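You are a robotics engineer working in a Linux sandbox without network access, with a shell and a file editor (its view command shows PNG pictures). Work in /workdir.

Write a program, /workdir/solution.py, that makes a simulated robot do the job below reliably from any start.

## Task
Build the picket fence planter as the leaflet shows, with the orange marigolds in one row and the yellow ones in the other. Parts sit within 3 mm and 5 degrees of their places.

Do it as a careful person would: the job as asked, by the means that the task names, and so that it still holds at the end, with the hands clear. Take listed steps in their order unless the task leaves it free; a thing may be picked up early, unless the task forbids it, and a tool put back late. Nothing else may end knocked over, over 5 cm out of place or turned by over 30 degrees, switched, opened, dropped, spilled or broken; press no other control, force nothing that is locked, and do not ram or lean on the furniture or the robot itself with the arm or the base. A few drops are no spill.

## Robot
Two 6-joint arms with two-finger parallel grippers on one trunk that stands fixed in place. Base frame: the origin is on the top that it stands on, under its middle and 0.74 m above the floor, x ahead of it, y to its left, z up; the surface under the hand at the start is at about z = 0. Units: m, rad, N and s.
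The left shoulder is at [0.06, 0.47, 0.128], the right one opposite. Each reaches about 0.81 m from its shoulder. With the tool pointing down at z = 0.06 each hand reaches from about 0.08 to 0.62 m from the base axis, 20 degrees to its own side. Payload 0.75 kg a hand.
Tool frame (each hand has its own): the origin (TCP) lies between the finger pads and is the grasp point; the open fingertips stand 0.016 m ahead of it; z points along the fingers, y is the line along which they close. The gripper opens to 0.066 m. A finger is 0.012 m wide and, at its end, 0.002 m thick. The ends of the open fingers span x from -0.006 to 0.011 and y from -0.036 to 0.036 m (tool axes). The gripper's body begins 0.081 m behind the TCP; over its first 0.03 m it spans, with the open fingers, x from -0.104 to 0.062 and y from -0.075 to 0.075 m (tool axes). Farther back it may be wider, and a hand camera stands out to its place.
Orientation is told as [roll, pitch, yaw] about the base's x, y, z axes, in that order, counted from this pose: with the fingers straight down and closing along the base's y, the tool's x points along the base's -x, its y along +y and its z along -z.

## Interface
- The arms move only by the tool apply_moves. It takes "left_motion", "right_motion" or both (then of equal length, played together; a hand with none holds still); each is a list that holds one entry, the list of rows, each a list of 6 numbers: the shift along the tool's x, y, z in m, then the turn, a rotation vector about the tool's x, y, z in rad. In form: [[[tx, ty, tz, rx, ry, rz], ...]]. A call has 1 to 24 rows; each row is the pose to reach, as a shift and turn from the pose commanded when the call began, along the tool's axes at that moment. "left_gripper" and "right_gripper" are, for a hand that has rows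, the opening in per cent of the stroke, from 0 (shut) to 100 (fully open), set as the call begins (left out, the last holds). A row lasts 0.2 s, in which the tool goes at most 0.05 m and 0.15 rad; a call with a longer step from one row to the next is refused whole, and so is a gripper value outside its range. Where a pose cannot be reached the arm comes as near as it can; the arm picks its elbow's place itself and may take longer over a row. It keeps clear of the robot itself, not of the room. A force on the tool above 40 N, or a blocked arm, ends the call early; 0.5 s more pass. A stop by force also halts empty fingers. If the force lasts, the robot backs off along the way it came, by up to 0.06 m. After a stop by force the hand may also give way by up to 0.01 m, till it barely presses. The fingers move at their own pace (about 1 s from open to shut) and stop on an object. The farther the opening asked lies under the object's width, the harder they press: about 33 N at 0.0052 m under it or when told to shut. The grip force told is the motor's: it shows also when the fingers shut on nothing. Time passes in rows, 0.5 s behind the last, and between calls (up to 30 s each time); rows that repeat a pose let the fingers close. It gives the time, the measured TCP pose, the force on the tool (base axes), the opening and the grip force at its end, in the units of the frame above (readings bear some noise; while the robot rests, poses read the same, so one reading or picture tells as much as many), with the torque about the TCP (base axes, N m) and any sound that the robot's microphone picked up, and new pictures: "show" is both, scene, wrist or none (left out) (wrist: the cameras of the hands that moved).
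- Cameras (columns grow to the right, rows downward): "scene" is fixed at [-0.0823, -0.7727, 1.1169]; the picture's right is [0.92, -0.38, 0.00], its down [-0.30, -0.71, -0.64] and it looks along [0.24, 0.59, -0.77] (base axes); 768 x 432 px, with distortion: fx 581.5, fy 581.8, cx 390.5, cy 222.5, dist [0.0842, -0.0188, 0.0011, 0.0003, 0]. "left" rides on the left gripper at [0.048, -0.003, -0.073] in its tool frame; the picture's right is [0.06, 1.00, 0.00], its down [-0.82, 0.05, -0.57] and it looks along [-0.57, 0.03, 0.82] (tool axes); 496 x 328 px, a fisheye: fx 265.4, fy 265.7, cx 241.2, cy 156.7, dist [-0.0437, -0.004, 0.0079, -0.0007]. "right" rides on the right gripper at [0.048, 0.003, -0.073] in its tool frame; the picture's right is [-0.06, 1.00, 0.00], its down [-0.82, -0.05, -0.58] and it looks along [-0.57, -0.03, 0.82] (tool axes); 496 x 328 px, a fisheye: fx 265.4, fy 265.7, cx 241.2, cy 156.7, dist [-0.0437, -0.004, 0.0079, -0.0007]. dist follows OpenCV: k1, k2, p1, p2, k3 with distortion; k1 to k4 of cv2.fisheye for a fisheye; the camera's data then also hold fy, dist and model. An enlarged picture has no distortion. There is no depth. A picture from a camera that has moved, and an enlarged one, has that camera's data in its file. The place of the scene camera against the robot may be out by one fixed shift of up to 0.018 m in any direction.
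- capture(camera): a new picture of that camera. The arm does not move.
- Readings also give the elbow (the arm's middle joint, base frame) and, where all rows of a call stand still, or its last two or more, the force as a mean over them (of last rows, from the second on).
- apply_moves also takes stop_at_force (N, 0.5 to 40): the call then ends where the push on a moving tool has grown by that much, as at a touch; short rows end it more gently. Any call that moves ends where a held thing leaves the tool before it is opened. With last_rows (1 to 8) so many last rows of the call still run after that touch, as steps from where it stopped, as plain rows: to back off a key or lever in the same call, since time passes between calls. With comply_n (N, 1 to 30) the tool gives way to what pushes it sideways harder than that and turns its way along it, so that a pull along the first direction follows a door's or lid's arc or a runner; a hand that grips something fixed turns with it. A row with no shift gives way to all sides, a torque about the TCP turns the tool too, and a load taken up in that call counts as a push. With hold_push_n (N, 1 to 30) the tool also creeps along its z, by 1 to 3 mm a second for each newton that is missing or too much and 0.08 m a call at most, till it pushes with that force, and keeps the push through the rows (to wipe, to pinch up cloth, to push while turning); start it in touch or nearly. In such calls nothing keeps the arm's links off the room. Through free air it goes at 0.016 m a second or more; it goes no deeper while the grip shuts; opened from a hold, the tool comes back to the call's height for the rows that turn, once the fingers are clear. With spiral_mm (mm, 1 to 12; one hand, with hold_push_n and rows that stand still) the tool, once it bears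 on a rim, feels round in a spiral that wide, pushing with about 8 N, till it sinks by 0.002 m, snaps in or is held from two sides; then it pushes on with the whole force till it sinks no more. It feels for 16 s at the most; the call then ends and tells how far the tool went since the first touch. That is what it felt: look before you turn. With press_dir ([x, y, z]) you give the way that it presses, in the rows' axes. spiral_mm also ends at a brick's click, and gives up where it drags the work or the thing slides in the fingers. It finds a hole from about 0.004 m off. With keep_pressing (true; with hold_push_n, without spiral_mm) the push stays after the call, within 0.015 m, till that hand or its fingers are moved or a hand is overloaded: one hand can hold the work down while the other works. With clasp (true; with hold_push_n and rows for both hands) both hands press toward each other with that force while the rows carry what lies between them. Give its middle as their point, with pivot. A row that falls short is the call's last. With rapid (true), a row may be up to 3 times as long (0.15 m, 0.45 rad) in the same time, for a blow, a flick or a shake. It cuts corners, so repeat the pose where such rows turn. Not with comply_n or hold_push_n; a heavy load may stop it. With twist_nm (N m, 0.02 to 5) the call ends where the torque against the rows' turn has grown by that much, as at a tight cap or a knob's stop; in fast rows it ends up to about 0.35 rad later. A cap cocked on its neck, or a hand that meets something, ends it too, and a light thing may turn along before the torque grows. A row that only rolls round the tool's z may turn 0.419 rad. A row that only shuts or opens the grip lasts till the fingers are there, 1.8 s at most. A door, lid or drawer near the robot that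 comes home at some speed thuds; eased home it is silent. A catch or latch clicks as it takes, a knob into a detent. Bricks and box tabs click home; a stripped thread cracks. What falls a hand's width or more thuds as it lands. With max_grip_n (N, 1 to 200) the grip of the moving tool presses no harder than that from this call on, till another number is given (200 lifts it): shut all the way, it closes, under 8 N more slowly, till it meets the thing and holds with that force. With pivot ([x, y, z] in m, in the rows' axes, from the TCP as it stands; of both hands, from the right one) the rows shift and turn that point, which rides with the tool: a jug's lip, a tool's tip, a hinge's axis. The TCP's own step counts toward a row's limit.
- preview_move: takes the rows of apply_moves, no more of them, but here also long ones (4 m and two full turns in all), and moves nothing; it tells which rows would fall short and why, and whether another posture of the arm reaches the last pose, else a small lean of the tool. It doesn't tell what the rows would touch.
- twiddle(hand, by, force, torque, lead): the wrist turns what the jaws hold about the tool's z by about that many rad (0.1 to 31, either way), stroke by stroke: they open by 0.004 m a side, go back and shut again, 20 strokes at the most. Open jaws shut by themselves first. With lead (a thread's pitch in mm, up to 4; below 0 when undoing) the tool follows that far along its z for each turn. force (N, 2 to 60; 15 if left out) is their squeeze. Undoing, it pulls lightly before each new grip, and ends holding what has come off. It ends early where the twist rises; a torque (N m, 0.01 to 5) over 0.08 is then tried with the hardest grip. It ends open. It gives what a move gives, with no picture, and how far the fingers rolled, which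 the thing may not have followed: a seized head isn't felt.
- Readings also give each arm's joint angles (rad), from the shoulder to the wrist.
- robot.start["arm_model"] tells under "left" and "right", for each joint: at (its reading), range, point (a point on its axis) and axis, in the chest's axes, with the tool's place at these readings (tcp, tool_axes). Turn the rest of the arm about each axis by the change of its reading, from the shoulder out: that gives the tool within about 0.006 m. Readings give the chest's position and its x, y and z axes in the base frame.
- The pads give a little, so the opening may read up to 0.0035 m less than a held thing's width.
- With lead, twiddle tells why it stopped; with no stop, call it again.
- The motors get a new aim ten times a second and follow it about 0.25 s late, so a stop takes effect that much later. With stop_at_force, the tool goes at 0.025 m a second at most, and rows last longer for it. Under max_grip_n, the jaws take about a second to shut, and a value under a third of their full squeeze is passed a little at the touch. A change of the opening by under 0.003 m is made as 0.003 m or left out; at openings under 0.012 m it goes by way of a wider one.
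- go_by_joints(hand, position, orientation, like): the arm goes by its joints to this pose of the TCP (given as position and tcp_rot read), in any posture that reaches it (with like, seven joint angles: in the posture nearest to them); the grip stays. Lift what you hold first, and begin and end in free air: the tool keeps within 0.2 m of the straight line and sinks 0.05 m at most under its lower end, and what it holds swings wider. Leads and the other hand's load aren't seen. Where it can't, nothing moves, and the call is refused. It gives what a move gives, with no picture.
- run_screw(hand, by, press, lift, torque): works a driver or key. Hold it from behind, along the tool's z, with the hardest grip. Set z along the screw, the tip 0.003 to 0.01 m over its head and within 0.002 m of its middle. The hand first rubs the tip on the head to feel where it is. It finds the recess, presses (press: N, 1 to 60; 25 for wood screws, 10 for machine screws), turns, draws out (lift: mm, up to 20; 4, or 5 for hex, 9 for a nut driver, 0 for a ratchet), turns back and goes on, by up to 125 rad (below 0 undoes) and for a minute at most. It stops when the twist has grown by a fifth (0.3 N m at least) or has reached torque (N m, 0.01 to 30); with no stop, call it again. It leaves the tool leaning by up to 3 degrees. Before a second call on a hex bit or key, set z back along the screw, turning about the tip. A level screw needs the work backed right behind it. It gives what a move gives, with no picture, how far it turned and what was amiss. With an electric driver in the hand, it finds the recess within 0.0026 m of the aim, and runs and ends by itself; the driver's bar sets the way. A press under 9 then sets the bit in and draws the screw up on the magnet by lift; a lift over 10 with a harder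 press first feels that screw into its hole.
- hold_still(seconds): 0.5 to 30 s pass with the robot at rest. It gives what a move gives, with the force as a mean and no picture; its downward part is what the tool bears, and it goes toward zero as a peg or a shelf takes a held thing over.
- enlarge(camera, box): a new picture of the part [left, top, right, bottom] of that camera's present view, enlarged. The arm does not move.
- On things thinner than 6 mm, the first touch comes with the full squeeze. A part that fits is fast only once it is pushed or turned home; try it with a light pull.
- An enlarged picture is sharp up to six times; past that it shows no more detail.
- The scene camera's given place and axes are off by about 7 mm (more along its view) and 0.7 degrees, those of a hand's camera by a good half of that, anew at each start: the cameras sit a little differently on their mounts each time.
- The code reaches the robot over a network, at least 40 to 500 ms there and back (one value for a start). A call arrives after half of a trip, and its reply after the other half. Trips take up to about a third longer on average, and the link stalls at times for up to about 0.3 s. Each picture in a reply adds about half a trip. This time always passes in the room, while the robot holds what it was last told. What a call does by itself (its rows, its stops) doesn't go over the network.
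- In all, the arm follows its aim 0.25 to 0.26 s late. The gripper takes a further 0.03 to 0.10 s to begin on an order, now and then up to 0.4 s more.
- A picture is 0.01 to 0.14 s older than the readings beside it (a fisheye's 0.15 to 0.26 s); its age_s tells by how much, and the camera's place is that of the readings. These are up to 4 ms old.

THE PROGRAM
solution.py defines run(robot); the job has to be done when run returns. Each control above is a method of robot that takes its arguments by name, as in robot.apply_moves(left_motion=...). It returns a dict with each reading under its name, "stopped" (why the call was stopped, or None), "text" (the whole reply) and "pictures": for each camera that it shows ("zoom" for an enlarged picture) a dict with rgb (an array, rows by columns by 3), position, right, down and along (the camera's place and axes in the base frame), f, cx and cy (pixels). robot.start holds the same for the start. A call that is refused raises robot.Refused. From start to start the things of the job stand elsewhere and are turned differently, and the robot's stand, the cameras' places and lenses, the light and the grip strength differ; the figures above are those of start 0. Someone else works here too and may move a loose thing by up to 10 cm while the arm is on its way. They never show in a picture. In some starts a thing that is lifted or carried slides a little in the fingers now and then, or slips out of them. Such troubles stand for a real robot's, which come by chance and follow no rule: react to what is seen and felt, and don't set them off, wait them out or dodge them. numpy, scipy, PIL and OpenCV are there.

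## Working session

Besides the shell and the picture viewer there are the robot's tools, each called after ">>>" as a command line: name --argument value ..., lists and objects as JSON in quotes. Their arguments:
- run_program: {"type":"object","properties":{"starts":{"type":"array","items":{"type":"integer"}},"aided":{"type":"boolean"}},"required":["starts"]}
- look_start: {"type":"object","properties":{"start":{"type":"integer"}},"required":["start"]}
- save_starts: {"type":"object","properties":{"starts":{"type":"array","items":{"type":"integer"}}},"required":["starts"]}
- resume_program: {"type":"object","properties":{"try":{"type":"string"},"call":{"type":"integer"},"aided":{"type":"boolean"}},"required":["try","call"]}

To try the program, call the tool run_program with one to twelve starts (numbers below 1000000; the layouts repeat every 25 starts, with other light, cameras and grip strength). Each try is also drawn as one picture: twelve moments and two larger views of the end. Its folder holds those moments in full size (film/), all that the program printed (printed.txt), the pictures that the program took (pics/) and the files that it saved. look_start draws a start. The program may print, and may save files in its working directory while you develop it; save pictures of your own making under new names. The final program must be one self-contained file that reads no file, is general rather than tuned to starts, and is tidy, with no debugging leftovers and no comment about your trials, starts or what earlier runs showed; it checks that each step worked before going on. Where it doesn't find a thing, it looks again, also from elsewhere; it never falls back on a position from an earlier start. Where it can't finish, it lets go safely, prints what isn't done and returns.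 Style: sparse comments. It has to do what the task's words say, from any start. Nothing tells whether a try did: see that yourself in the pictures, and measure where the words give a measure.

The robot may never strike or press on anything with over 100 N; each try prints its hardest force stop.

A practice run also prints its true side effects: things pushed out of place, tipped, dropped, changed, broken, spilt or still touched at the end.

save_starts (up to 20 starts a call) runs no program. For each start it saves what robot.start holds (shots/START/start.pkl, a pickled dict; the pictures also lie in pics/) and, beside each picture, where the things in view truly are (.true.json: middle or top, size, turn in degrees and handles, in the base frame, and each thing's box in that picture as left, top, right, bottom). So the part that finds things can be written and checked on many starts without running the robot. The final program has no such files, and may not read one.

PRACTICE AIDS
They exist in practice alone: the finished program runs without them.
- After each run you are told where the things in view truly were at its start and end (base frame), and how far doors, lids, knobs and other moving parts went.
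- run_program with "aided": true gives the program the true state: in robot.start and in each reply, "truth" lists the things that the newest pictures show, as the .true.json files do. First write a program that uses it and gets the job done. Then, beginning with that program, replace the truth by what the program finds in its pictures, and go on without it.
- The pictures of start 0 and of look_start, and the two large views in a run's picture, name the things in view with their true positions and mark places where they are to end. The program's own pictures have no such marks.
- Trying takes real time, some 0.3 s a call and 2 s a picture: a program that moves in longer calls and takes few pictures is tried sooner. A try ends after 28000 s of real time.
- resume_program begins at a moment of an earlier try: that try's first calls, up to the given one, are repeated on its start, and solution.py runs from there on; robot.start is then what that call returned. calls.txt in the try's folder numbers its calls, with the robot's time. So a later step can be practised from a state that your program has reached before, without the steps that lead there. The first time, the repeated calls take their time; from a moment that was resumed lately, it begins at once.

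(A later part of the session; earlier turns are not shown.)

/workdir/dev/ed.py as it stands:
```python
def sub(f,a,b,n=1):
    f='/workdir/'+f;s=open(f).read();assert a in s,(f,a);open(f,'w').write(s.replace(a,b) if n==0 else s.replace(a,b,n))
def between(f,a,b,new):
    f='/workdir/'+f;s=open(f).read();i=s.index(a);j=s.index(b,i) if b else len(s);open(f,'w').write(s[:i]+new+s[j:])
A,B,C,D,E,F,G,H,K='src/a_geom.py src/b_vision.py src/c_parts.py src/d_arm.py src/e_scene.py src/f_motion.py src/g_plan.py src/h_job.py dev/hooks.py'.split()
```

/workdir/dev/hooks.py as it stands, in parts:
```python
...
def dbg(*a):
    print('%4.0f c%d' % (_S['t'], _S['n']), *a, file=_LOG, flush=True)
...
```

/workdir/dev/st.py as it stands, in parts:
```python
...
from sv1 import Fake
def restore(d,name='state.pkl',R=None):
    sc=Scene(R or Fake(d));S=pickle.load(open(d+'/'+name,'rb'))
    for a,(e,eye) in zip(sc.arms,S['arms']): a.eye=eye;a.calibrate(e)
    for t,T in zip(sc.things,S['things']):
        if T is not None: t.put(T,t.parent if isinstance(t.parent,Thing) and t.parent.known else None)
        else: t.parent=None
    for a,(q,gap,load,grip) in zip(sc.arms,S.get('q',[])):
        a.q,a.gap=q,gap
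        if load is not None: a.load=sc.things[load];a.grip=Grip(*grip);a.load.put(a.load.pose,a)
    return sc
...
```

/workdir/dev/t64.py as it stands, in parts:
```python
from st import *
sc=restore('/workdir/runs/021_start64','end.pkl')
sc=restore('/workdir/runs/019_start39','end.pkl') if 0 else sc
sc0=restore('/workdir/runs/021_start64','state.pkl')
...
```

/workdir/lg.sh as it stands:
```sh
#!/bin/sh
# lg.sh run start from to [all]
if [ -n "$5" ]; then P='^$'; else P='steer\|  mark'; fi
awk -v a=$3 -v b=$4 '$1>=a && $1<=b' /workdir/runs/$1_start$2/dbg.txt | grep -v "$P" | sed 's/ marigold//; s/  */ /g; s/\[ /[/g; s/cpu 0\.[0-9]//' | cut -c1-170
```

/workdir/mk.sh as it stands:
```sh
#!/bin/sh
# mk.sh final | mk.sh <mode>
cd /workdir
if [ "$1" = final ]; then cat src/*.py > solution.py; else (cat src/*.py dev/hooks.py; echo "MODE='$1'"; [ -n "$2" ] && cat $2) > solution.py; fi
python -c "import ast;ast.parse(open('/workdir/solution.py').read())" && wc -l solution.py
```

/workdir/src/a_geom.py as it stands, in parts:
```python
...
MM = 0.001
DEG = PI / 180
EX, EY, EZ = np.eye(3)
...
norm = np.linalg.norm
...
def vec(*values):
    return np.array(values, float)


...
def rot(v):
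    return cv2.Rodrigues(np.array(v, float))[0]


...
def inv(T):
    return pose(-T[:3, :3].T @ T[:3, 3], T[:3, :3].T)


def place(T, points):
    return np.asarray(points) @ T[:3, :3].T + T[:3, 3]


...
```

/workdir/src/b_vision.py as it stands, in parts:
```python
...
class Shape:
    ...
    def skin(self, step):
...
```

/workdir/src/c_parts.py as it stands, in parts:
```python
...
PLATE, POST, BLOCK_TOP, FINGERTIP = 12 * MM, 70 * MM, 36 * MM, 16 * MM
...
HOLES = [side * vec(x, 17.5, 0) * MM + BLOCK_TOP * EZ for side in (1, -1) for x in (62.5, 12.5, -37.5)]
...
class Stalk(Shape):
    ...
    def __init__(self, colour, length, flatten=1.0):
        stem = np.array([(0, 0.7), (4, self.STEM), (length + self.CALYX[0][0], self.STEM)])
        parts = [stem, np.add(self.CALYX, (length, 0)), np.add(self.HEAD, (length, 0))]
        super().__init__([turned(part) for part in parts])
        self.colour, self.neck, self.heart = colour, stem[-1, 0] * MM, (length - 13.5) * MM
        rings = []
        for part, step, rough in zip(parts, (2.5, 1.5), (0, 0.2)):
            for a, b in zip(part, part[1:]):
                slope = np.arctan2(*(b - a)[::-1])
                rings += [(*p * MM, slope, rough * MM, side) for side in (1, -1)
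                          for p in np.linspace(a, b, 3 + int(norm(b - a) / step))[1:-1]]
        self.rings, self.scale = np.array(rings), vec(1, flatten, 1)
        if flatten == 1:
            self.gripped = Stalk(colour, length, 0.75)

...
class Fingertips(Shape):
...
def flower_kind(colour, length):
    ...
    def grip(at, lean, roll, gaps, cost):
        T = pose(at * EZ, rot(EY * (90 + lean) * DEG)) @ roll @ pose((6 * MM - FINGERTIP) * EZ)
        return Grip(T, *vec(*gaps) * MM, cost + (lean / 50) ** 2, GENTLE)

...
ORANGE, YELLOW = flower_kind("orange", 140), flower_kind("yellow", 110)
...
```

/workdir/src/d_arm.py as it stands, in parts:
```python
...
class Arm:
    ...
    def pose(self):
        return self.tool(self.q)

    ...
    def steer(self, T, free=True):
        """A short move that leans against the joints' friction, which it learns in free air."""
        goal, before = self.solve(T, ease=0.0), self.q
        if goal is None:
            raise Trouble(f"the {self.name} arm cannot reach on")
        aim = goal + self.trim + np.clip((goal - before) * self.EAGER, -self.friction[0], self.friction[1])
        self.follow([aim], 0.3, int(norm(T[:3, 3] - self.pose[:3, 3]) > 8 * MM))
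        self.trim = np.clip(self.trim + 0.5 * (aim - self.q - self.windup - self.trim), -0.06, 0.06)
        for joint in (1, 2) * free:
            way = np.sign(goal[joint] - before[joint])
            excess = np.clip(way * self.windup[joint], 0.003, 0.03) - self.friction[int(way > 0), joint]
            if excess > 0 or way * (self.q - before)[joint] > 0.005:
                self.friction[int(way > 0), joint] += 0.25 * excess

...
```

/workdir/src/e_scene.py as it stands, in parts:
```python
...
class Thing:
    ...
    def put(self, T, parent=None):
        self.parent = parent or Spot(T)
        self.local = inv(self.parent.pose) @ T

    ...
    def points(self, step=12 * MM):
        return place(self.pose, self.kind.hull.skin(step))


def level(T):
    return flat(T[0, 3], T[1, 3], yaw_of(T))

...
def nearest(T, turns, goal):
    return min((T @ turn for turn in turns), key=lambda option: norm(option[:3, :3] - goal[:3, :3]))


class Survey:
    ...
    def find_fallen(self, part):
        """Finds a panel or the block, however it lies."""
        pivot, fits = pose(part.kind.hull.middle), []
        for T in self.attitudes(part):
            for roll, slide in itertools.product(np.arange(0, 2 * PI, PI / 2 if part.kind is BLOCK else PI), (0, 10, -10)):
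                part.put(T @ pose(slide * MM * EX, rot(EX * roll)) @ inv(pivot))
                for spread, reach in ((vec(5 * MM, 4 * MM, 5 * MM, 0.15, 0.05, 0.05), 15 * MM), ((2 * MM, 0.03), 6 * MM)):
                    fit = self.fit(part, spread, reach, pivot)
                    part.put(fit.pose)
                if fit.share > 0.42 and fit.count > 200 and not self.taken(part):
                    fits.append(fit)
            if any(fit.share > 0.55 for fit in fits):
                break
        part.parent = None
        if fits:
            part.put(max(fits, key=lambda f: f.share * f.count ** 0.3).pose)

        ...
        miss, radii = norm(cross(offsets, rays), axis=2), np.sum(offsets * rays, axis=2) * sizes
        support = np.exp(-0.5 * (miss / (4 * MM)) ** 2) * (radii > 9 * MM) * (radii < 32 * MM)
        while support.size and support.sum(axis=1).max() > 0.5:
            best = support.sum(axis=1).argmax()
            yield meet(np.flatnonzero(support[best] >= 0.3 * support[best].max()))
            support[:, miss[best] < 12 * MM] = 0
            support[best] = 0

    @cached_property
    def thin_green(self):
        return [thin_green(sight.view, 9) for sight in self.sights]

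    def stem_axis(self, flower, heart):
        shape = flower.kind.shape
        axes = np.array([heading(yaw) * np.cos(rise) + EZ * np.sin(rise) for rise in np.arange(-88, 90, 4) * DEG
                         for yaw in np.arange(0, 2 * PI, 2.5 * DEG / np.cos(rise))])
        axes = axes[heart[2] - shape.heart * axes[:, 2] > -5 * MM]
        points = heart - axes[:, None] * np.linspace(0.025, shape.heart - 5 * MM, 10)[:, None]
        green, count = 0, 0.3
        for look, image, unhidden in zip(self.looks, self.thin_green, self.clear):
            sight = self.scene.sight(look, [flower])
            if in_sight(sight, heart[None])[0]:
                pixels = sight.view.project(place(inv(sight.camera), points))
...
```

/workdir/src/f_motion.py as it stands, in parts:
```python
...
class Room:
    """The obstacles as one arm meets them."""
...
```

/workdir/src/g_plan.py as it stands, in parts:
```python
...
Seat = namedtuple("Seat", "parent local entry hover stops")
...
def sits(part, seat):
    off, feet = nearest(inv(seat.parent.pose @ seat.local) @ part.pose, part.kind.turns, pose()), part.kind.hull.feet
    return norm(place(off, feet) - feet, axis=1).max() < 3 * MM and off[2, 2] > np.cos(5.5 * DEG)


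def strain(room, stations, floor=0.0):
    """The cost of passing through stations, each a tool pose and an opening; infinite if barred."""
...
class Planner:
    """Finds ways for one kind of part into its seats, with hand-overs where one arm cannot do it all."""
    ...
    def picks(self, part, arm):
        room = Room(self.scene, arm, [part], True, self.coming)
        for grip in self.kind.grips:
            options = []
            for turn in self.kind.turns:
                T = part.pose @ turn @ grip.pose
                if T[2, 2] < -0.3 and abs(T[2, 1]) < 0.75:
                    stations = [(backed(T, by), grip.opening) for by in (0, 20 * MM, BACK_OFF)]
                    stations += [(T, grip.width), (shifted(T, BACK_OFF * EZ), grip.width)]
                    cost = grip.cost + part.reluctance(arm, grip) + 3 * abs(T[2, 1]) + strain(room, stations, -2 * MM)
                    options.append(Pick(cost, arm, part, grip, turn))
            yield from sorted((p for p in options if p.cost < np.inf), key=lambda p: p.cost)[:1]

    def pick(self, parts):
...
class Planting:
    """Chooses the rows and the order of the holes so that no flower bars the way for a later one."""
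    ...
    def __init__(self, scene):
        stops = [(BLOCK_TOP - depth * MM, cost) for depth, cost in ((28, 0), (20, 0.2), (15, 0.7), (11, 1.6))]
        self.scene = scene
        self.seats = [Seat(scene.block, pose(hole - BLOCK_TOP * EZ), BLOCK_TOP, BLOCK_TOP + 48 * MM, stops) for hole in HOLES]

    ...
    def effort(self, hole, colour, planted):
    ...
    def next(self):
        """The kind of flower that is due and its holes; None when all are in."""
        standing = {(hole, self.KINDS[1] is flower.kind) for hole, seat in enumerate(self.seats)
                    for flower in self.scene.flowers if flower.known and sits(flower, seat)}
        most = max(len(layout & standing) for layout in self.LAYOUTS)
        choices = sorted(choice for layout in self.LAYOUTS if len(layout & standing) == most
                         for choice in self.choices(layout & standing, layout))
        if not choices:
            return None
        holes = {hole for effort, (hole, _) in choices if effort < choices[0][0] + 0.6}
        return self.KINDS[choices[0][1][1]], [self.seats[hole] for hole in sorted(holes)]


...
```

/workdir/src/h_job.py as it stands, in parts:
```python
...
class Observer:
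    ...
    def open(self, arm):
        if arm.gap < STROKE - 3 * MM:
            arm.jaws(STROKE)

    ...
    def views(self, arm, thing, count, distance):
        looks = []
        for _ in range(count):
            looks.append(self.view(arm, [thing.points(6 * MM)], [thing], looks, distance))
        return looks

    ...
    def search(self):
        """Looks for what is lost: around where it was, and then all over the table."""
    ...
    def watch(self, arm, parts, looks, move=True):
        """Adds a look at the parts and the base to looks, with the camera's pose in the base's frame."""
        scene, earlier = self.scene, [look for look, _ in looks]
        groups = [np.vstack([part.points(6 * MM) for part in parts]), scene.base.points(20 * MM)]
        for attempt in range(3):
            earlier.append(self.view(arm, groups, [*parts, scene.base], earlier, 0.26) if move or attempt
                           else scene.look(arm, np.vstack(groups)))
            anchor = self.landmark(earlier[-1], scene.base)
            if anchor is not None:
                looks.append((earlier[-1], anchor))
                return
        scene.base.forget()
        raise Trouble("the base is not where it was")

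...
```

```bash
cd /workdir && ./lg.sh 021 54 160 380 all; grep -h "steer insert" runs/021_start5[0236]/dbg.txt | head -30
```

```text
 169 c86 locate stem block OK sh 0.87 n 436 last 0.97/242 tries 2 [1.1 0.8 -0.5 3.7 -1.4 0.5] fit001.jpg
 169 c86 pick -> right stem block cost 0.01 tip[0. 0. 15.] z[0. 0. -1.] x[-1. 0. 0.] w56 at [238. -128. -1.] 
 173 c88 locate stem block OK sh 0.73 n 585 last 0.95/149 tries 2 [-0.1 -0.2 0.1 0.8 -0.2 -2.4] fit002.jpg
 174 c89 steer settle z 44.6 [-0.5 -2.2 1.3] [-1. -4. 5. 3. -17. -1.] [13. 7.] [18. 12. 9. 7.]
 175 c90 steer settle z 44.6 [0.4 -0. 0.1] [-2. -5. 4. 6. -17. -4.] [15. -7.] [18. 12. 9. 7.]
 176 c91 steer glide z 37.1 [-0. -0.2 0.5] [-2. -3. -0. 7. -14. -3.] [14. 8.] [18. 13. 9. 7.]
 177 c92 steer glide z 29.6 [-0.1 0.6 0.3] [-3. -2. -2. 8. -11. -2.] [13. 7.] [18. 13. 9. 7.]
 178 c93 steer glide z 22.1 [-0.1 0.3 0.5] [-3. 0. -3. 8. -11. -6.] [11. 8.] [18. 13. 9. 7.]
 178 c94 steer glide z 14.6 [-0.1 0.2 -0.3] [-4. -1. -3. 8. -14. -9.] [14. 9.] [18. 13. 9. 8.]
 180 c96 jaws -> right gap 55.1 
 182 c97 steer glide z 9.6 [0.7 1.5 -1.4] [-4. -2. 1. 8. -12. -9.] [-24. -11.] [18. 13. 9. 8.]
 183 c98 steer glide z 19.6 [0.5 0.3 -2.8] [-3. -0. 2. 9. -6. -7.] [-27. -12.] [18. 13. 9. 8.]
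 184 c99 steer glide z 29.6 [-0.7 -1.1 -3.1] [-3. -0. 5. 7. -8. -6.] [-28. -13.] [18. 13. 9. 8.]
 185 c100 steer glide z 39.6 [-1. -1.6 -3.8] [-2. 1. 5. 5. -7. -2.] [-28. -13.] [18. 13. 9. 8.]
 186 c101 steer glide z 49.6 [-1.3 -2.3 -4.3] [-1. 1. 6. 3. -7. 1.] [-28. -13.] [18. 13. 9. 8.]
 186 c101 insert right cost 0.00 stop -1 at [0. 0. 12.]
 194 c104 steer settle z 82.0 [-0. 1.1 -1.1] [-2. -4. 9. 2. -11. -2.] [6. -12.] [18. 11. 10. 8.]
 195 c105 steer settle z 82.0 [-0.8 -0.3 -1.1] [-3. -3. 11. 2. -11. -1.] [-12. -9.] [18. 11. 10. 8.]
 199 c107 mark base sh 0.72 n 696 [0.5 1.9 1.6 6.7 -3.9 0.2] 
 205 c109 mark base sh 0.66 n 822 [-2. -1.7 -0.8 -7.9 7.1 3. ] 
 205 c109 measure_load stem block OK sh 0.90 n 374 last 0.92/163 tries 2 [-1.7 -1.2 0.9 3.5 4.7 2.2] fit003.jpg
 206 c110 steer glide z 74.2 [-2.5 -2.7 -3.4] [-2. -2. 5. 2. -10. 1.] [12. 5.] [18. 11. 10. 7.]
 207 c111 steer glide z 65.5 [-1. -1.4 -1.1] [-1. -4. 5. 1. -14. 2.] [13. 1.] [18. 12. 10. 7.]
 208 c112 steer glide z 56.8 [-1.1 -1.1 -0.4] [-1. -3. 1. 0. -15. 0.] [14. 9.] [18. 12. 10. 8.]
 209 c113 steer glide z 48.1 [0.2 0.1 -0.3] [-0. -1. 0. -1. -14. -1.] [8. 6.] [18. 11. 10. 7.]
 210 c114 steer glide z 39.4 [0.6 -0.9 -0.6] [0. -1. -2. -0. -14. 1.] [11. 8.] [18. 11. 10. 8.]
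 211 c115 steer glide z 30.7 [0.3 0.2 -0.9] [1. 0. -2. -0. -12. 2.] [9. 7.] [18. 11. 10. 7.]
 212 c116 steer glide z 22.0 [1.3 -0.2 0.1] [1. -0. -0. 1. -14. 2.] [9. 7.] [18. 10. 10. 7.]
 212 c117 mark base sh 0.65 n 573 [-0.3 -1. -0.7 -17. 12.6 6.2] 
 212 c117 measure_load stem block OK sh 0.64 n 598 last 0.84/140 tries 2 [0.2 -0.1 0.1 -1.3 0.3 -0.2] fit004.jpg
 213 c118 steer settle z 18.0 [0.3 -1.1 -0.2] [2. 1. -1. 3. -15. 2.] [8. 6.] [18. 10. 10. 7.]
 214 c119 steer settle z 18.0 [-0.1 0.4 0.3] [2. -0. -0. 3. -15. 1.] [7. -6.] [18. 10. 10. 7.]
 215 c120 steer settle z 16.0 [-0.4 0.8 -0.7] [1. 2. -1. 3. -12. -1.] [7. 2.] [18. 10. 10. 6.]
 216 c121 steer settle z 16.0 [-0.8 1.4 -1.3] [-0. -1. -1. 1. -9. -1.] [9. -10.] [18. 10. 10. 6.]
 216 c122 steer settle z 16.0 [-0.1 0.2 -0.9] [-1. -0. 3. 2. -8. -1.] [-18. -7.] [18. 10. 10. 6.]
 217 c123 steer insert z 13.0 [-1.6 -0.9 -0.8] [-3. -20. -11. 3. -7. -2.] [52. 25.] [18. 10. 10. 6.]
 218 c124 steer insert z 11.0 [2.3 2.9 6. ] [-3. -12. -5. 3. -11. -0.] [-1. -9.] [18. 10. 10. 6.]
 219 c125 steer insert z 11.0 [2.7 3.4 5.8] [-3. -22. -9. 1. -13. 0.] [36. 26.] [18. 10. 10. 6.]
 220 c126 steer insert z 7.0 [2.9 3.4 9.8] [-3. -31. -8. -1. -20. -1.] [41. 20.] [18. 10. 10. 6.]
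 221 c127 steer insert z 1.0 [5.3 4.9 15.7] [-3. -45. -13. -2. -23. -1.] [67. 28.] [18. 10. 10. 6.]
 222 c128 steer insert z -7.0 [9. 6.5 23.5] [-2. -43. -15. -1. -23. 0.] [49. 23.] [18. 10. 10. 6.]
 224 c130 jaws -> right gap 64.2 
 225 c131 steer glide z 49.9 [7.8 6.7 20.4] [-2. -24. -7. 0. -16. -0.] [-24. -7.] [18. 10. 10. 6.]
 226 c132 steer glide z 59.8 [2.8 2.2 9.9] [-2. -12. -0. 2. -14. -2.] [3. -2.] [18. 10. 10. 6.]
 227 c133 steer glide z 69.8 [1.2 0.3 0.9] [-2. -8. -2. 3. -9. -3.] [6. -8.] [18. 10. 10. 6.]
 228 c134 steer glide z 79.7 [1.3 1.4 1. ] [-2. -8. 3. 3. -12. -3.] [-24. -8.] [18. 10. 10. 6.]
 230 c135 steer glide z 89.7 [-0.9 -0.3 -2.2] [-2. -10. 5. 2. -12. -3.] [-19. -6.] [18. 10. 10. 6.]
 233 c137 mark base sh 0.66 n 661 [-3.5 1. -0.5 -4.6 3.2 16.6] 
 240 c140 mark base sh 0.59 n 824 [0.1 0.2 0.2 1.8 1.4 -4. ] 
 240 c140 check stem block BAD sh 0.28 n 475 last 0.18/256 tries 8 [-1. -0.7 15. -33.8 13.8 -8.8] fit005.jpg
 245 c142 mark base sh 0.60 n 810 [0.2 0.6 0.7 -0.3 -2.8 -0.2] 
 245 c142 check stem block BAD sh 0.20 n 739 last 0.10/264 tries 8 [-1. -0.7 15. -34.4 15.1 -7.6] fit006.jpg
 250 c144 mark base sh 0.62 n 798 [-0.1 -0.7 0.5 -3. 3.5 1.5] 
 250 c144 check stem block BAD sh 0.17 n 997 last 0.12/255 tries 8 [0.1 -0.9 15. -36.3 13.2 -10.7] fit007.jpg
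 250 c144 TROUBLE the stem block does not sit in its place ['deliver', 'insert', 'check']
 250 c144 search ['stem block']
 270 c153 find -> stem block sh [] None 
 270 c153 find_fallen -> stem block sh [0.69 0.69 0.69] (array([406., -153., 53.]), array([0., 0., -1.])) cpu 2.2
 270 c153 pick -> None 
 270 c153 TROUBLE there is no way to take the stem block ['run', 'run', 'build', 'advance', 'fetch']
 270 c153 search ['stem block']
 292 c161 find -> stem block sh [] None 
 292 c161 find_fallen -> stem block sh [0.77 0.77 0.76] (array([406., -153., 17.]), array([0., 0., 1.])) cpu 2.0
 292 c161 pick -> right stem block cost 0.31 tip[0. 0. 15.] z[0. 0. -1.] x[1. 0. 0.] w56 at [406. -153. 17.] 
 304 c165 locate stem block OK sh 0.83 n 355 last 0.86/177 tries 2 [-0.6 0.3 -0.2 -2.5 0.2 0.2] fit008.jpg
 304 c165 pick -> right stem block cost 0.30 tip[0. 0. 15.] z[0. 0. -1.] x[1. 0. 0.] w56 at [406. -153. 17.] 
 309 c167 locate stem block OK sh 0.70 n 502 last 0.94/147 tries 2 [0.3 -0.3 -0.1 -1.3 -0.4 0.6] fit009.jpg
 311 c168 steer settle z 61.6 [-1.8 0.1 1.2] [-2. -6. 2. 1. -13. -0.] [18. 9.] [18. 12. 10. 7.]
 312 c169 steer settle z 61.6 [0.9 1.3 1.5] [-3. -4. 3. 0. -10. 1.] [10. -10.] [18. 12. 10. 7.]
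 312 c170 steer settle z 61.6 [0.8 0.8 0.7] [-3. -3. 2. 0. -9. 1.] [11. 7.] [18. 12. 10. 7.]
 313 c171 steer glide z 54.1 [-0.2 -0.9 0.2] [-2. -3. 2. -0. -12. 3.] [11. 7.] [18. 11. 10. 7.]
 314 c172 steer glide z 46.6 [-0.2 -0.7 0.1] [-2. -5. 1. -0. -15. 4.] [17. 9.] [18. 13. 10. 8.]
 315 c173 steer glide z 39.1 [-0.2 -0.8 1.3] [-1. -3. -2. -1. -15. 2.] [14. 9.] [18. 13. 10. 8.]
 316 c174 steer glide z 31.6 [0.7 -0.1 0. ] [-0. -3. -3. -1. -15. -0.] [13. 8.] [18. 13. 10. 8.]
 318 c176 jaws -> right gap 55.1 
 319 c177 steer glide z 26.6 [0.8 0.1 -4.2] [0. -4. 2. 0. -14. 0.] [-28. -13.] [18. 13. 10. 8.]
 320 c178 steer glide z 36.6 [0.3 -0.8 -4.5] [1. -2. 2. 1. -10. 2.] [-30. -12.] [18. 13. 10. 8.]
 321 c179 steer glide z 46.6 [-0.3 -1. -5.7] [1. 0. -0. 2. -4. 1.] [-31. -13.] [18. 13. 10. 8.]
 322 c180 steer glide z 56.6 [-1.2 -1.2 -7.4] [1. -2. 0. 3. -3. 0.] [-29. -12.] [18. 13. 10. 8.]
 323 c181 steer glide z 66.6 [-0.9 -1. -6. ] [1. -6. 2. 4. -5. -0.] [-25. -11.] [18. 13. 10. 8.]
 323 c181 insert right cost 0.00 stop -1 at [0. 0. 12.]
 332 c184 steer settle z 82.0 [-0.1 -0. -0.2] [-0. 0. 5. 1. -11. -2.] [2. -7.] [18. 11. 10. 8.]
 339 c187 mark base sh 0.68 n 813 [-0. -0.2 0.1 1.2 1.8 0.6] 
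 345 c189 mark base sh 0.70 n 707 [-0.5 1. 0.1 2. 0.4 -1.2] 
 345 c189 measure_load stem block OK sh 0.78 n 367 last 0.91/209 tries 2 [-0.8 1.1 0.7 6.6 3.8 1.9] fit010.jpg
 346 c190 steer glide z 71.8 [-2.2 -1.8 -3.6] [-0. 1. -1. 0. -10. -2.] [10. 7.] [18. 10. 10. 8.]
 347 c191 steer glide z 61.9 [-1. -0.6 -0.6] [-0. 0. -1. -0. -13. -1.] [11. 7.] [18. 10. 10. 7.]
 348 c192 steer glide z 51.9 [-0.4 -0.5 -1.2] [-0. -1. -2. -0. -14. -0.] [12. 8.] [18. 11. 10. 7.]
 349 c193 steer glide z 41.9 [-0.2 0.1 -1.3] [-1. -0. -3. 0. -13. 0.] [8. 7.] [18. 10. 10. 7.]
 350 c194 steer glide z 32.0 [0.2 1.1 0.9] [-2. 0. -3. -0. -13. 1.] [11. 7.] [18. 10. 10. 7.]
 351 c195 steer glide z 22.0 [-0.4 0.2 0.4] [-2. -2. -4. -1. -15. 1.] [15. 9.] [18. 11. 10. 8.]
 351 c196 mark base sh 0.74 n 480 [1. -0.3 1.3 -0.8 -8.7 0.6] 
 351 c196 measure_load stem block OK sh 0.68 n 602 last 0.91/147 tries 2 [0.2 -0.3 0. 1.2 -0.5 1. ] fit011.jpg
 352 c197 steer settle z 18.0 [0. 0.7 0.9] [-3. 1. -2. -1. -16. -1.] [8. 5.] [18. 11. 10. 7.]
 353 c198 steer settle z 18.0 [-0.3 0.4 -0.1] [-4. 3. 1. 0. -14. -2.] [2. -4.] [18. 11. 10. 7.]
 354 c199 steer settle z 16.0 [0.9 -0.2 -2.4] [-3. 4. 1. 0. -12. -2.] [5. -1.] [18. 10. 10. 7.]
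 355 c200 steer settle z 16.0 [0.3 -0.8 -2.8] [-3. 1. 0. 1. -10. -2.] [-18. -0.] [18. 10. 10. 7.]
 356 c201 steer settle z 16.0 [0.3 -0.8 -2.7] [-2. -1. -0. 3. -8. -3.] [-19. -1.] [18. 10. 10. 7.]
 356 c202 steer insert z 13.0 [-0.3 -0.4 0. ] [-2. -3. 1. 2. -12. -2.] [-2. 7.] [18. 10. 10. 7.]
 357 c203 steer insert z 11.0 [-0.3 -0.5 1.3] [-1. -23. -10. 2. -14. -1.] [48. 27.] [18. 10. 10. 7.]
 359 c205 jaws -> right gap 64.2 
 360 c206 steer glide z 37.7 [4.3 3.8 8. ] [-1. -15. -4. 1. -10. -2.] [-23. -10.] [18. 10. 10. 7.]
 361 c207 steer glide z 47.7 [2.2 1.4 2.4] [-0. -10. 1. 1. -10. -1.] [-21. -11.] [18. 10. 10. 7.]
 362 c208 steer glide z 57.7 [0.7 0.2 -1. ] [0. -8. 2. 2. -8. -3.] [-25. -11.] [18. 10. 10. 7.]
 363 c209 steer glide z 67.7 [0.1 0.2 -1.4] [-0. -6. 2. 4. -5. -6.] [-23. -10.] [18. 10. 10. 7.]
 364 c210 steer glide z 77.7 [-0.6 -0.2 -1.1] [-1. -5. 4. 5. -8. -5.] [-27. -11.] [18. 10. 10. 7.]
 367 c212 mark base sh 0.73 n 924 [0.2 -0.1 0.3 -1. -0.9 -1.8] 
 371 c214 mark base sh 0.67 n 694 [0.6 -0.4 0.4 2.4 -1.2 1.7] 
 371 c214 check stem block OK sh 0.84 n 374 last 0.89/170 tries 2 [-0.8 1. 0.2 -0.6 0.3 -0.4] fit012.jpg
 371 c214 check -> SEATED stem block 
 371 c214 pick -> left long panel cost 0.72 tip[-9. 0. 44.] z[0.71 0. -0.71] x[-0.7 0. -0.7] w7 at [338. 176. 8.] cpu 5.7
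 219 c117      steer insert z 13.0 [-0.3 -0.8 -0.8] [ -3. -10.  -4.   1. -12.  -3.] [31. 13.] [18. 14. 10.  7.]
 220 c118      steer insert z 11.0 [0.3 0.5 1.8] [ -3.  -7.  -3.   1. -13.  -4.] [10. -7.] [18. 14. 10.  7.]
 300 c166      steer insert z 68.0 [-0.1  0.7 -3. ] [  5. -21.  19.  -6. -20.   1.] [-6.  7.] [23. 11.  8.  5.]
 300 c167      steer insert z 64.0 [-0.2  0.8 -2.1] [  4. -20.  19.  -5. -21.  -1.] [-10.   1.] [23. 11.  8.  5.]
 301 c168      steer insert z 56.0 [ 0.8  0.6 -1.5] [  3. -17.  17.  -4. -21.  -2.] [-17.   5.] [23. 11.  8.  5.]
 302 c169      steer insert z 48.0 [ 0.6  0.9 -3.1] [  1. -15.  12.  -3. -20.  -1.] [-3.  6.] [23. 11.  8.  5.]
 303 c170      steer insert z 40.0 [ 0.9 -0.7  2.3] [  0. -16.  14.  -2. -21.  -1.] [7. 6.] [23. 11.  8.  5.]
 304 c171      steer insert z 32.0 [ 0.9 -0.8  2.7] [ -0. -17.  11.  -2. -21.   0.] [18.  9.] [23. 11.  8.  5.]
 305 c172      steer insert z 24.0 [ 1.  -1.2  4.5] [ -0. -16.  11.  -4. -23.   0.] [15.  8.] [23. 11.  8.  5.]
 306 c173      steer insert z 16.0 [ 0.6 -1.3  3.8] [ -0. -14.  11.  -5. -24.   0.] [11.  7.] [23. 11.  8.  5.]
 307 c174      steer insert z 11.0 [ 0.1 -1.6  2.4] [  0. -10.   9.  -5. -21.   1.] [9. 5.] [23. 11.  8.  5.]
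 388 c226      steer insert z 68.0 [-0.1  0.3 -0.5] [  2. -15.  17.  -5. -19.   2.] [13.  5.] [21.  9.  8.  6.]
 389 c227      steer insert z 64.0 [-0.5  0.5 -0.1] [  1. -15.  15.  -3. -21.   2.] [7. 7.] [21.  9.  8.  6.]
 390 c228      steer insert z 56.0 [ 0.5 -0.5  2.6] [  1. -17.  17.  -2. -25.   3.] [14.  8.] [21.  9.  8.  6.]
 391 c229      steer insert z 48.0 [ 0.6 -0.3  1.9] [  0. -17.  16.  -2. -25.   2.] [13.  7.] [21.  9.  8.  6.]
 392 c230      steer insert z 40.0 [ 0.6 -0.7  3.1] [  0. -17.  14.  -3. -24.   3.] [16.  8.] [21.  9.  8.  6.]
 393 c231      steer insert z 32.0 [ 1.3 -0.9  4. ] [  0. -18.  17.  -5. -27.   5.] [13.  7.] [21.  9.  8.  6.]
 394 c232      steer insert z 24.0 [ 0.1 -1.   2.2] [  0. -14.  11.  -5. -22.   7.] [11.  7.] [21.  9.  8.  6.]
 395 c233      steer insert z 16.0 [ 0.6 -1.2  3.5] [  0. -12.   4.  -4. -17.   4.] [15.  9.] [21.  9.  8.  6.]
 396 c234      steer insert z 11.0 [ 0.5 -0.2  3.5] [  1. -10.   3.  -5. -17.   2.] [13.  1.] [21.  9.  8.  6.]
 397 c235      steer insert z 11.0 [ 1.2 -1.9  3.3] [  1.  -8.  -2.  -5. -13.   1.] [10.  5.] [21.  9.  8.  6.]
 397 c236      steer insert z 7.0 [ 0.1 -2.2  5.2] [  1.  -8.  -1.  -3. -13.   0.] [16.  7.] [21.  9.  8.  6.]
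 471 c282      steer insert z 68.0 [-0.3  0.5  0.4] [  0.  -3.   3.   2. -15.   4.] [15.  8.] [18. 11. 10.  7.]
 472 c283      steer insert z 64.0 [0.  0.6 1.8] [ -1.  -2.   4.   2. -18.   4.] [12.  8.] [18. 11. 10.  7.]
 473 c284      steer insert z 56.0 [-0.5 -0.   0. ] [ -2.   1.   2.   3. -17.   3.] [9. 7.] [18. 11. 10.  7.]
 474 c285      steer insert z 48.0 [-0.2  0.6  0.4] [ -2.   3.   2.   3. -17.   3.] [8. 6.] [18. 11. 10.  7.]
 475 c286      steer insert z 40.0 [-0.   0.  -1.7] [ -1.   1.   1.  -0. -17.   3.] [13.  7.] [18. 11. 10.  7.]
 476 c287      steer insert z 32.0 [0.5 0.6 0.5] [  1.  -2.   1.  -4. -17.   4.] [18.  9.] [18. 11. 10.  7.]
 477 c288      steer insert z 24.0 [0.9 0.6 1.1] [  2.  -6.   2.  -3. -19.   3.] [19.  8.] [18. 11. 10.  7.]
 478 c289      steer insert z 16.0 [1.3 1.2 2. ] [  2.  -2.  -1.  -2. -15.   2.] [11.  8.] [18. 11. 10.  7.]
```

```bash
cd /workdir && cat > dev/tj.py <<'E'
import glob,re,sys,numpy as np
np.set_printoptions(precision=1,suppress=True,linewidth=200)
D={}
for f in sorted(glob.glob('/workdir/runs/%s_start*/dbg.txt'%sys.argv[1])):
    prev=None;kind=''
    for l in open(f):
        if 'measure_load' in l: kind=l.split('measure_load')[1].split()[0]
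        m=re.search(r'steer (\w+) z (\S+) \[(.*?)\] \[(.*?)\] \[(.*?)\]',l)
        if not m: prev=None;continue
        miss,tr,w=[np.array(x.split(),float) for x in m.groups()[2:]]
        if prev is not None:
            d=tr-prev;D.setdefault(m[1]+(kind if m[1]=='insert' else ''),[]).append(d)
            if m[1]=='insert' and abs(d[1])>8: print(f.split('/')[-2][4:],l.split()[1],kind,m[2],miss,d,w)
        prev=tr
for k,v in D.items(): print(k,len(v),np.percentile(np.abs(v),90,axis=0),np.percentile(np.abs(v),99,axis=0))
E
python dev/tj.py 021
```

```text
start46 c313 short 11.0 [0.4 2.2 0.8] [  0. -13.  -9.  -1.   3.  -1.] [30. 22.]
start52 c166 stem 13.0 [-0.4 -0.9 -0.8] [ 0. -9. -4.  1. -2.  0.] [17. 13.]
start52 c167 stem 11.0 [ 0.1 -0.5  1.1] [ -1. -11.  -7.   2.  -3.   0.] [30. 19.]
start52 c411 short 11.0 [0.5 0.1 1. ] [ -0. -12.  -6.   2.  -1.  -3.] [40. 18.]
start53 c205 stem 13.0 [-0.  -0.1 -0.5] [ 1. -9.  2. -2. -2.  3.] [25.  5.]
start53 c269 long 7.0 [ 1.2 -1.4  5.2] [  0. -18.  -3.   1.  -3.   0.] [50. 18.]
start53 c446 short 7.0 [0.6 1.3 5.2] [ -1. -12.  -5.   0.   0.   5.] [43. 17.]
start54 c123 stem 13.0 [-1.6 -0.9 -0.8] [ -2. -20. -14.   1.   1.  -1.] [52. 25.]
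start54 c125 stem 11.0 [2.7 3.4 5.8] [  0. -10.  -4.  -2.  -2.   0.] [36. 26.]
start54 c126 stem 7.0 [2.9 3.4 9.8] [ 0. -9.  1. -2. -7. -1.] [41. 20.]
start54 c127 stem 1.0 [ 5.3  4.9 15.7] [  0. -14.  -5.  -1.  -3.   0.] [67. 28.]
start54 c203 stem 11.0 [-0.3 -0.5  1.3] [  1. -20. -11.   0.  -2.   1.] [48. 27.]
start55 c215 long 11.0 [ 0.3 -0.6  1. ] [  0. -17. -10.  -1.   1.   0.] [49. 21.]
start55 c327 short 11.0 [0.6 0.8 2.3] [  0. -29. -10.   0.  -4.   0.] [71. 31.]
start60 c123 stem 11.0 [-0.3  0.2  1. ] [  0. -13.  -3.   0.  -2.   0.] [36. 16.]
start60 c306 short 11.0 [0.8 0.8 1.4] [  1. -10.  -4.  -1.  -1.   2.] [32. 15.]
start60 c370 short 11.0 [ 0.9 -0.   1.7] [ 0. -9. -3.  1.  0. -4.] [30. 12.]
start64 c144 stem 13.0 [ 0.4  0.2 -0.7] [  0. -11.  -3.   0.  -1.   1.] [31. 14.]
start64 c406 short 11.0 [0.9 0.5 0.9] [ 0. -9. -2.  1. -1.  1.] [29. 15.]
start69 c381 short 1.0 [ 3.2  3.  12.9] [  0. -27. -12.  -1.  -2.   2.] [88. 36.]
start69 c437 short 11.0 [0.3 0.4 1.5] [  0. -11.  -6.   1.   0.  -1.] [36. 16.]
start73 c125 stem 11.0 [ 0.  -0.1  0.8] [  0. -11.  -6.   1.  -2.   1.] [24. 18.]
start73 c252 long 16.0 [ 2.5 -3.3 17.5] [-2.  9. -1.  0.  2.  3.] [18.  8.]
start73 c256 long 1.0 [ 1.8 -1.4 11.1] [ 0. -9. -1. -5. -2. -2.] [42.  5.]
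start73 c715 yellow 42.5 [ 2.5 -0.2  5.4] [  0. -20. -10.  11.  -2.  -1.] [52. 26.]
start73 c716 yellow 34.5 [ 3.2  0.7 13.4] [  0. -15.  -7.  11.  -4.   3.] [64. 25.]
start74 c310 short 7.0 [2.5 2.  5.7] [  0. -22. -12.   1.   0.  -1.] [64. 34.]
settle 978 [1. 5. 5. 3. 4. 4.] [3. 7. 8. 6. 7. 7.]
glide 1917 [2. 3. 4. 3. 4. 4.] [3. 6. 7. 6. 7. 7.]
insertstem 30 [ 1.  13.1  6.1  2.   4.1  3. ] [ 1.7 20.  13.1  2.7  6.7  3. ]
insertlong 236 [1. 5. 5. 2. 5. 3.] [2.  9.  8.7 4.  6.  5. ]
insertshort 230 [1. 4. 5. 2. 4. 3.] [ 2.  19.4 10.7  4.   6.   5. ]
insertorange 163 [1. 3. 3. 3. 3. 3.] [2.4 5.  5.4 4.4 4.4 4.4]
insertyellow 136 [1.  3.  3.5 4.5 3.  5. ] [ 2.  11.2  7.7  9.6  4.7  7.3]
```

```bash
cd /workdir/dev && python - <<'E'
from ed import *
sub(D,'''        self.trim = np.clip(self.trim + 0.5 * (aim - self.q - self.windup - self.trim), -0.06, 0.06)
''','''        most = 0.008 if free else 0.004
        self.trim = np.clip(self.trim + np.clip(0.5 * (aim - self.q - self.windup - self.trim), -most, most), -0.06, 0.06)
''')
sub(C,'''        T = pose(at * EZ, rot(EY * (90 + lean) * DEG)) @ roll @ pose((6 * MM - FINGERTIP) * EZ)
''','''        depth = min(2.5 * MM + 0.05 * at, 6 * MM)
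        T = pose(at * EZ, rot(EY * (90 + lean) * DEG)) @ roll @ pose((depth - FINGERTIP) * EZ)
''')
sub(C,'''        self.rings, self.scale = np.array(rings), vec(1, flatten, 1)
''','''        self.rings, self.scale = np.array(rings), vec(1, flatten, 1)
        self.features = np.vstack([np.outer(np.linspace(0, 1, 30) ** 1.4 * self.neck, EZ), self.skin(30 * MM)])
''')
sub(A,'''    @cached_property
    def edges(self):''','''    @cached_property
    def features(self):
        """The points that a look at the shape should take in."""
        return self.skin(6 * MM)

    @cached_property
    def edges(self):''')
sub(E,'''        return place(self.pose, self.kind.hull.skin(step))
''','''        return place(self.pose, self.kind.hull.skin(step))

    def features(self):
        return place(self.pose, self.kind.hull.features)
''')
sub(H,'[thing.points(6 * MM)], [thing], looks','[thing.features()], [thing], looks')
sub(H,'np.vstack([part.points(6 * MM) for part in parts])','np.vstack([part.features() for part in parts])')
sub(G,'''    off, feet = nearest(inv(seat.parent.pose @ seat.local) @ part.pose, part.kind.turns, pose()), part.kind.hull.feet
    return norm(place(off, feet) - feet, axis=1).max() < 3 * MM''','''    off = nearest(inv(seat.parent.pose @ seat.local) @ part.pose, part.kind.turns, pose())
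    mouth = part.kind.hull.feet + seat.entry * EZ
    return norm(place(off, mouth) - mouth, axis=1).max() < 3 * MM''')
sub(G,'''        room = Room(self.scene, arm, [part], True, self.coming)
''','''        room, floor = Room(self.scene, arm, [part], True, self.coming), np.clip(part.points()[:, 2].min(), -2 * MM, 0) - 2 * MM
''')
sub(G,'strain(room, stations, -2 * MM)','strain(room, stations, floor)')
sub(E,'key=lambda f: f.share * f.count ** 0.3).pose)','key=lambda f: f.share * f.count ** 0.3 * (1 + 0.05 * f.pose[2, 2])).pose)')
sub(G,'''        self.scene = scene
        self.seats = [Seat(scene.block''','''        self.scene, self.planned_at = scene, pose()
        self.seats = [Seat(scene.block''')
sub(G,'''None when all are in."""
''','''None when all are in."""
        if norm(place(self.scene.block.pose, HOLES) - place(self.planned_at, HOLES), axis=1).max() > 15 * MM:
            self.planned_at = self.scene.block.pose
            self.effort.cache_clear()
''')
E
cd /workdir; ./mk.sh full && cd dev && cat lib.py | head -20; cat feas.py; python - <<'E'
from st import *
print(len(ORANGE.hull.features))
for d in ('021_start64','019_start39'):
  try:
    sc=restore('/workdir/runs/'+d,'end.pkl');sc0=restore('/workdir/runs/'+d,'state.pkl')
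  except Exception as e: print(e);continue
  F=None
  for f,g in zip(sc.flowers,sc0.flowers):
    if not f.known: f.put(g.pose);F=f
  if F is None: continue
  kind,seats=Planting(sc).next()
  p=Planner(sc,kind,seats,skip=[F]).pick([F]);print(p and (p.cost,p.arm.name,place(p.grip.pose,FINGERTIP*EZ)))
E
```

```text
2047 solution.py
import os; os.environ["OPENBLAS_NUM_THREADS"]="1"
import sys,json,pickle,glob,os,time
sys.path.insert(0,'/workdir/dev')
for _f in sorted(glob.glob('/workdir/src/*.py')): exec(compile(open(_f).read(),_f,'exec'))
from mont import mont
np.set_printoptions(precision=4,suppress=True,linewidth=200)
def loadpic(f):
    p=json.load(open(f[:-4]+'.json')); p={k:(np.array(v) if isinstance(v,list) else v) for k,v in p.items()}
    p['rgb']=cv2.imread(f)[...,::-1].copy(); return p
def loadlog(d):
    out=[];f=open(d+'/log.pkl','rb')
    while True:
        try: out.append(pickle.load(f))
        except EOFError: return out
def rd(r,h): return pose(r[h+'_position'],Rotation.from_euler('xyz',r[h+'_tcp_rot']).as_matrix()@DOWN)
def draw(s,items,S=1,im=None,r=12):
    if im is None: im=cv2.resize(s.view.smooth[...,::-1].astype(np.uint8),None,fx=S,fy=S,interpolation=cv2.INTER_CUBIC)
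    for k,(sh,T) in enumerate(items):
        for p in edge_frames(s,sh,T)[0]:
            cv2.circle(im,tuple(int(round(c)) for c in ((p+.5)*S-.5)*16),r,[(0,0,255),(0,255,255),(255,0,255),(255,255,0)][k%4],-1,cv2.LINE_AA,4)
from st import *
def _g(g): return '%.0f/%.0f/%+.0f'%(place(g.pose,FINGERTIP*EZ)[2]*1000,-np.degrees(np.arcsin(g.pose[2,2])),g.pose[2,0])
def sim(d):
    sc=restore(d);b=Builder.__new__(Builder);Observer.__init__=lambda s,r:setattr(s,'scene',sc);b.__init__(None)
    for a in sc.arms: a.q=a.solve(pose((.3,a.side*.47,.28),DOWN))
    o=[];t0=time.time()
    for f in list(b.in_the_way()):
        p=Planner(sc,f.kind).pick([f]);o.append('clear:%s'%(p and '%.1f'%p.cost))
        if p:
            f.put(f.pose,p.arm)
            for k,seat in enumerate(clear_seats(sc,p.arm,f.kind)):
                pl=Planner(sc,f.kind,[seat]).placing(p.arm,p.grip)
                if pl.cost<1.5: f.put(seat.parent.pose@pl.local);o[-1]+='@%d z%.1f'%(k,(f.pose@p.grip.pose)[2,2]);break
    while b.due():
        kind,seats=b.due();parts=b.loose(kind);P=Planner(sc,kind,seats,skip=parts);p=P.pick(parts)
        if not p: o.append('NONE %s %s picks %s'%(kind.name,[(q.pose[:3,3]*1000).round() for q in parts],[len(list(P.picks(q,a))) for q in parts for a in sc.arms]));break
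        arm,held=p.arm,p.grip;s=kind.name[:2]+':'+arm.name[0]+'%.1f'%p.cost+('['+_g(held)+']' if p.cost>1.5 else '')
        for k in range(4):
            best=P.placing(arm,held)
            for more in range(2):
                if best.cost>(more+1)*(HAND_OVER+1): best=min(best,P.hand_over(arm,held,more),key=lambda w:w.cost)
            if isinstance(best,Placing): break
            arm,held=sc.other(arm),best.grip;s+='>H['+_g(held)+']'
        if 'mari' in kind.name: s+='d%.0f'%(36-best.stop*1000)+('HEAD' if held.width>.02 else '')
        p.part.put(best.seat.parent.pose@best.local,best.seat.parent);o.append(s)
    return ' '.join(o)+' (%.0fs)'%(time.time()-t0)
if __name__=='__main__':
    for d in sorted(glob.glob('/workdir/runs/%s_start*'%sys.argv[1]),key=lambda d:int(d.split('start')[1])):
        s=d.split('start')[1]
        if len(sys.argv)<3 or s in sys.argv[2:]: print(s,sim(d),flush=True)
40
(np.float64(5.356618424598035), 'right', array([0.0039, 0.    , 0.0285]))Traceback (most recent call last):
  File "<stdin>", line 14, in <module>
  File "/workdir/dev/ed.py", line 2, in sub
    f='/workdir/'+f;s=open(f).read();assert a in s,(f,a);open(f,'w').write(s.replace(a,b) if n==0 else s.replace(a,b,n))
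                                            ^^^^^^
AssertionError: ('/workdir/src/a_geom.py', '    @cached_property\n    def edges(self):')
```

```bash
cd /workdir && grep -n "def edges" -B2 src/*.py; grep -n "^class Shape" src/*.py; for f in src/*.py; do diff old/src3/$(basename $f) $f; done
```

```text
src/b_vision.py-38-
src/b_vision.py-39-    @cached_property
src/b_vision.py:40:    def edges(self):
src/b_vision.py:5:class Shape:
33a34
>         self.features = np.vstack([np.outer(np.linspace(0, 1, 30) ** 1.4 * self.neck, EZ), self.skin(30 * MM)])
123c124,125
<         T = pose(at * EZ, rot(EY * (90 + lean) * DEG)) @ roll @ pose((6 * MM - FINGERTIP) * EZ)
---
>         depth = min(2.5 * MM + 0.05 * at, 6 * MM)
>         T = pose(at * EZ, rot(EY * (90 + lean) * DEG)) @ roll @ pose((depth - FINGERTIP) * EZ)
119c119,120
<         self.trim = np.clip(self.trim + 0.5 * (aim - self.q - self.windup - self.trim), -0.06, 0.06)
---
>         most = 0.008 if free else 0.004
>         self.trim = np.clip(self.trim + np.clip(0.5 * (aim - self.q - self.windup - self.trim), -most, most), -0.06, 0.06)
```

```bash
cd /workdir/dev && python - <<'E'
from ed import *
sub(B,'''    @cached_property
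    def edges(self):''','''    @cached_property
    def features(self):
        """The points that a look at the shape should take in."""
        return self.skin(6 * MM)

    @cached_property
    def edges(self):''')
sub(E,'''        return place(self.pose, self.kind.hull.skin(step))
''','''        return place(self.pose, self.kind.hull.skin(step))

    def features(self):
        return place(self.pose, self.kind.hull.features)
''')
sub(H,'[thing.points(6 * MM)], [thing], looks','[thing.features()], [thing], looks')
sub(H,'np.vstack([part.points(6 * MM) for part in parts])','np.vstack([part.features() for part in parts])')
sub(G,'''    off, feet = nearest(inv(seat.parent.pose @ seat.local) @ part.pose, part.kind.turns, pose()), part.kind.hull.feet
    return norm(place(off, feet) - feet, axis=1).max() < 3 * MM''','''    off = nearest(inv(seat.parent.pose @ seat.local) @ part.pose, part.kind.turns, pose())
    mouth = part.kind.hull.feet + seat.entry * EZ
    return norm(place(off, mouth) - mouth, axis=1).max() < 3 * MM''')
sub(G,'''        room = Room(self.scene, arm, [part], True, self.coming)
''','''        room = Room(self.scene, arm, [part], True, self.coming)
        floor = np.clip(part.points()[:, 2].min(), -2 * MM, 0) - 2 * MM
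''')
sub(G,'strain(room, stations, -2 * MM)','strain(room, stations, floor)')
sub(E,'key=lambda f: f.share * f.count ** 0.3).pose)','key=lambda f: f.share * f.count ** 0.3 * (1 + 0.05 * f.pose[2, 2])).pose)')
sub(G,'''        self.scene = scene
        self.seats = [Seat(scene.block''','''        self.scene, self.planned_at = scene, pose()
        self.seats = [Seat(scene.block''')
sub(G,'''None when all are in."""
''','''None when all are in."""
        if norm(place(self.scene.block.pose, HOLES) - place(self.planned_at, HOLES), axis=1).max() > 15 * MM:
            self.planned_at = self.scene.block.pose
            self.effort.cache_clear()
''')
E
cd /workdir && diff -r old/src3 src | grep -c '^>' ; ./mk.sh full
```

```text
25
2060 solution.py
```

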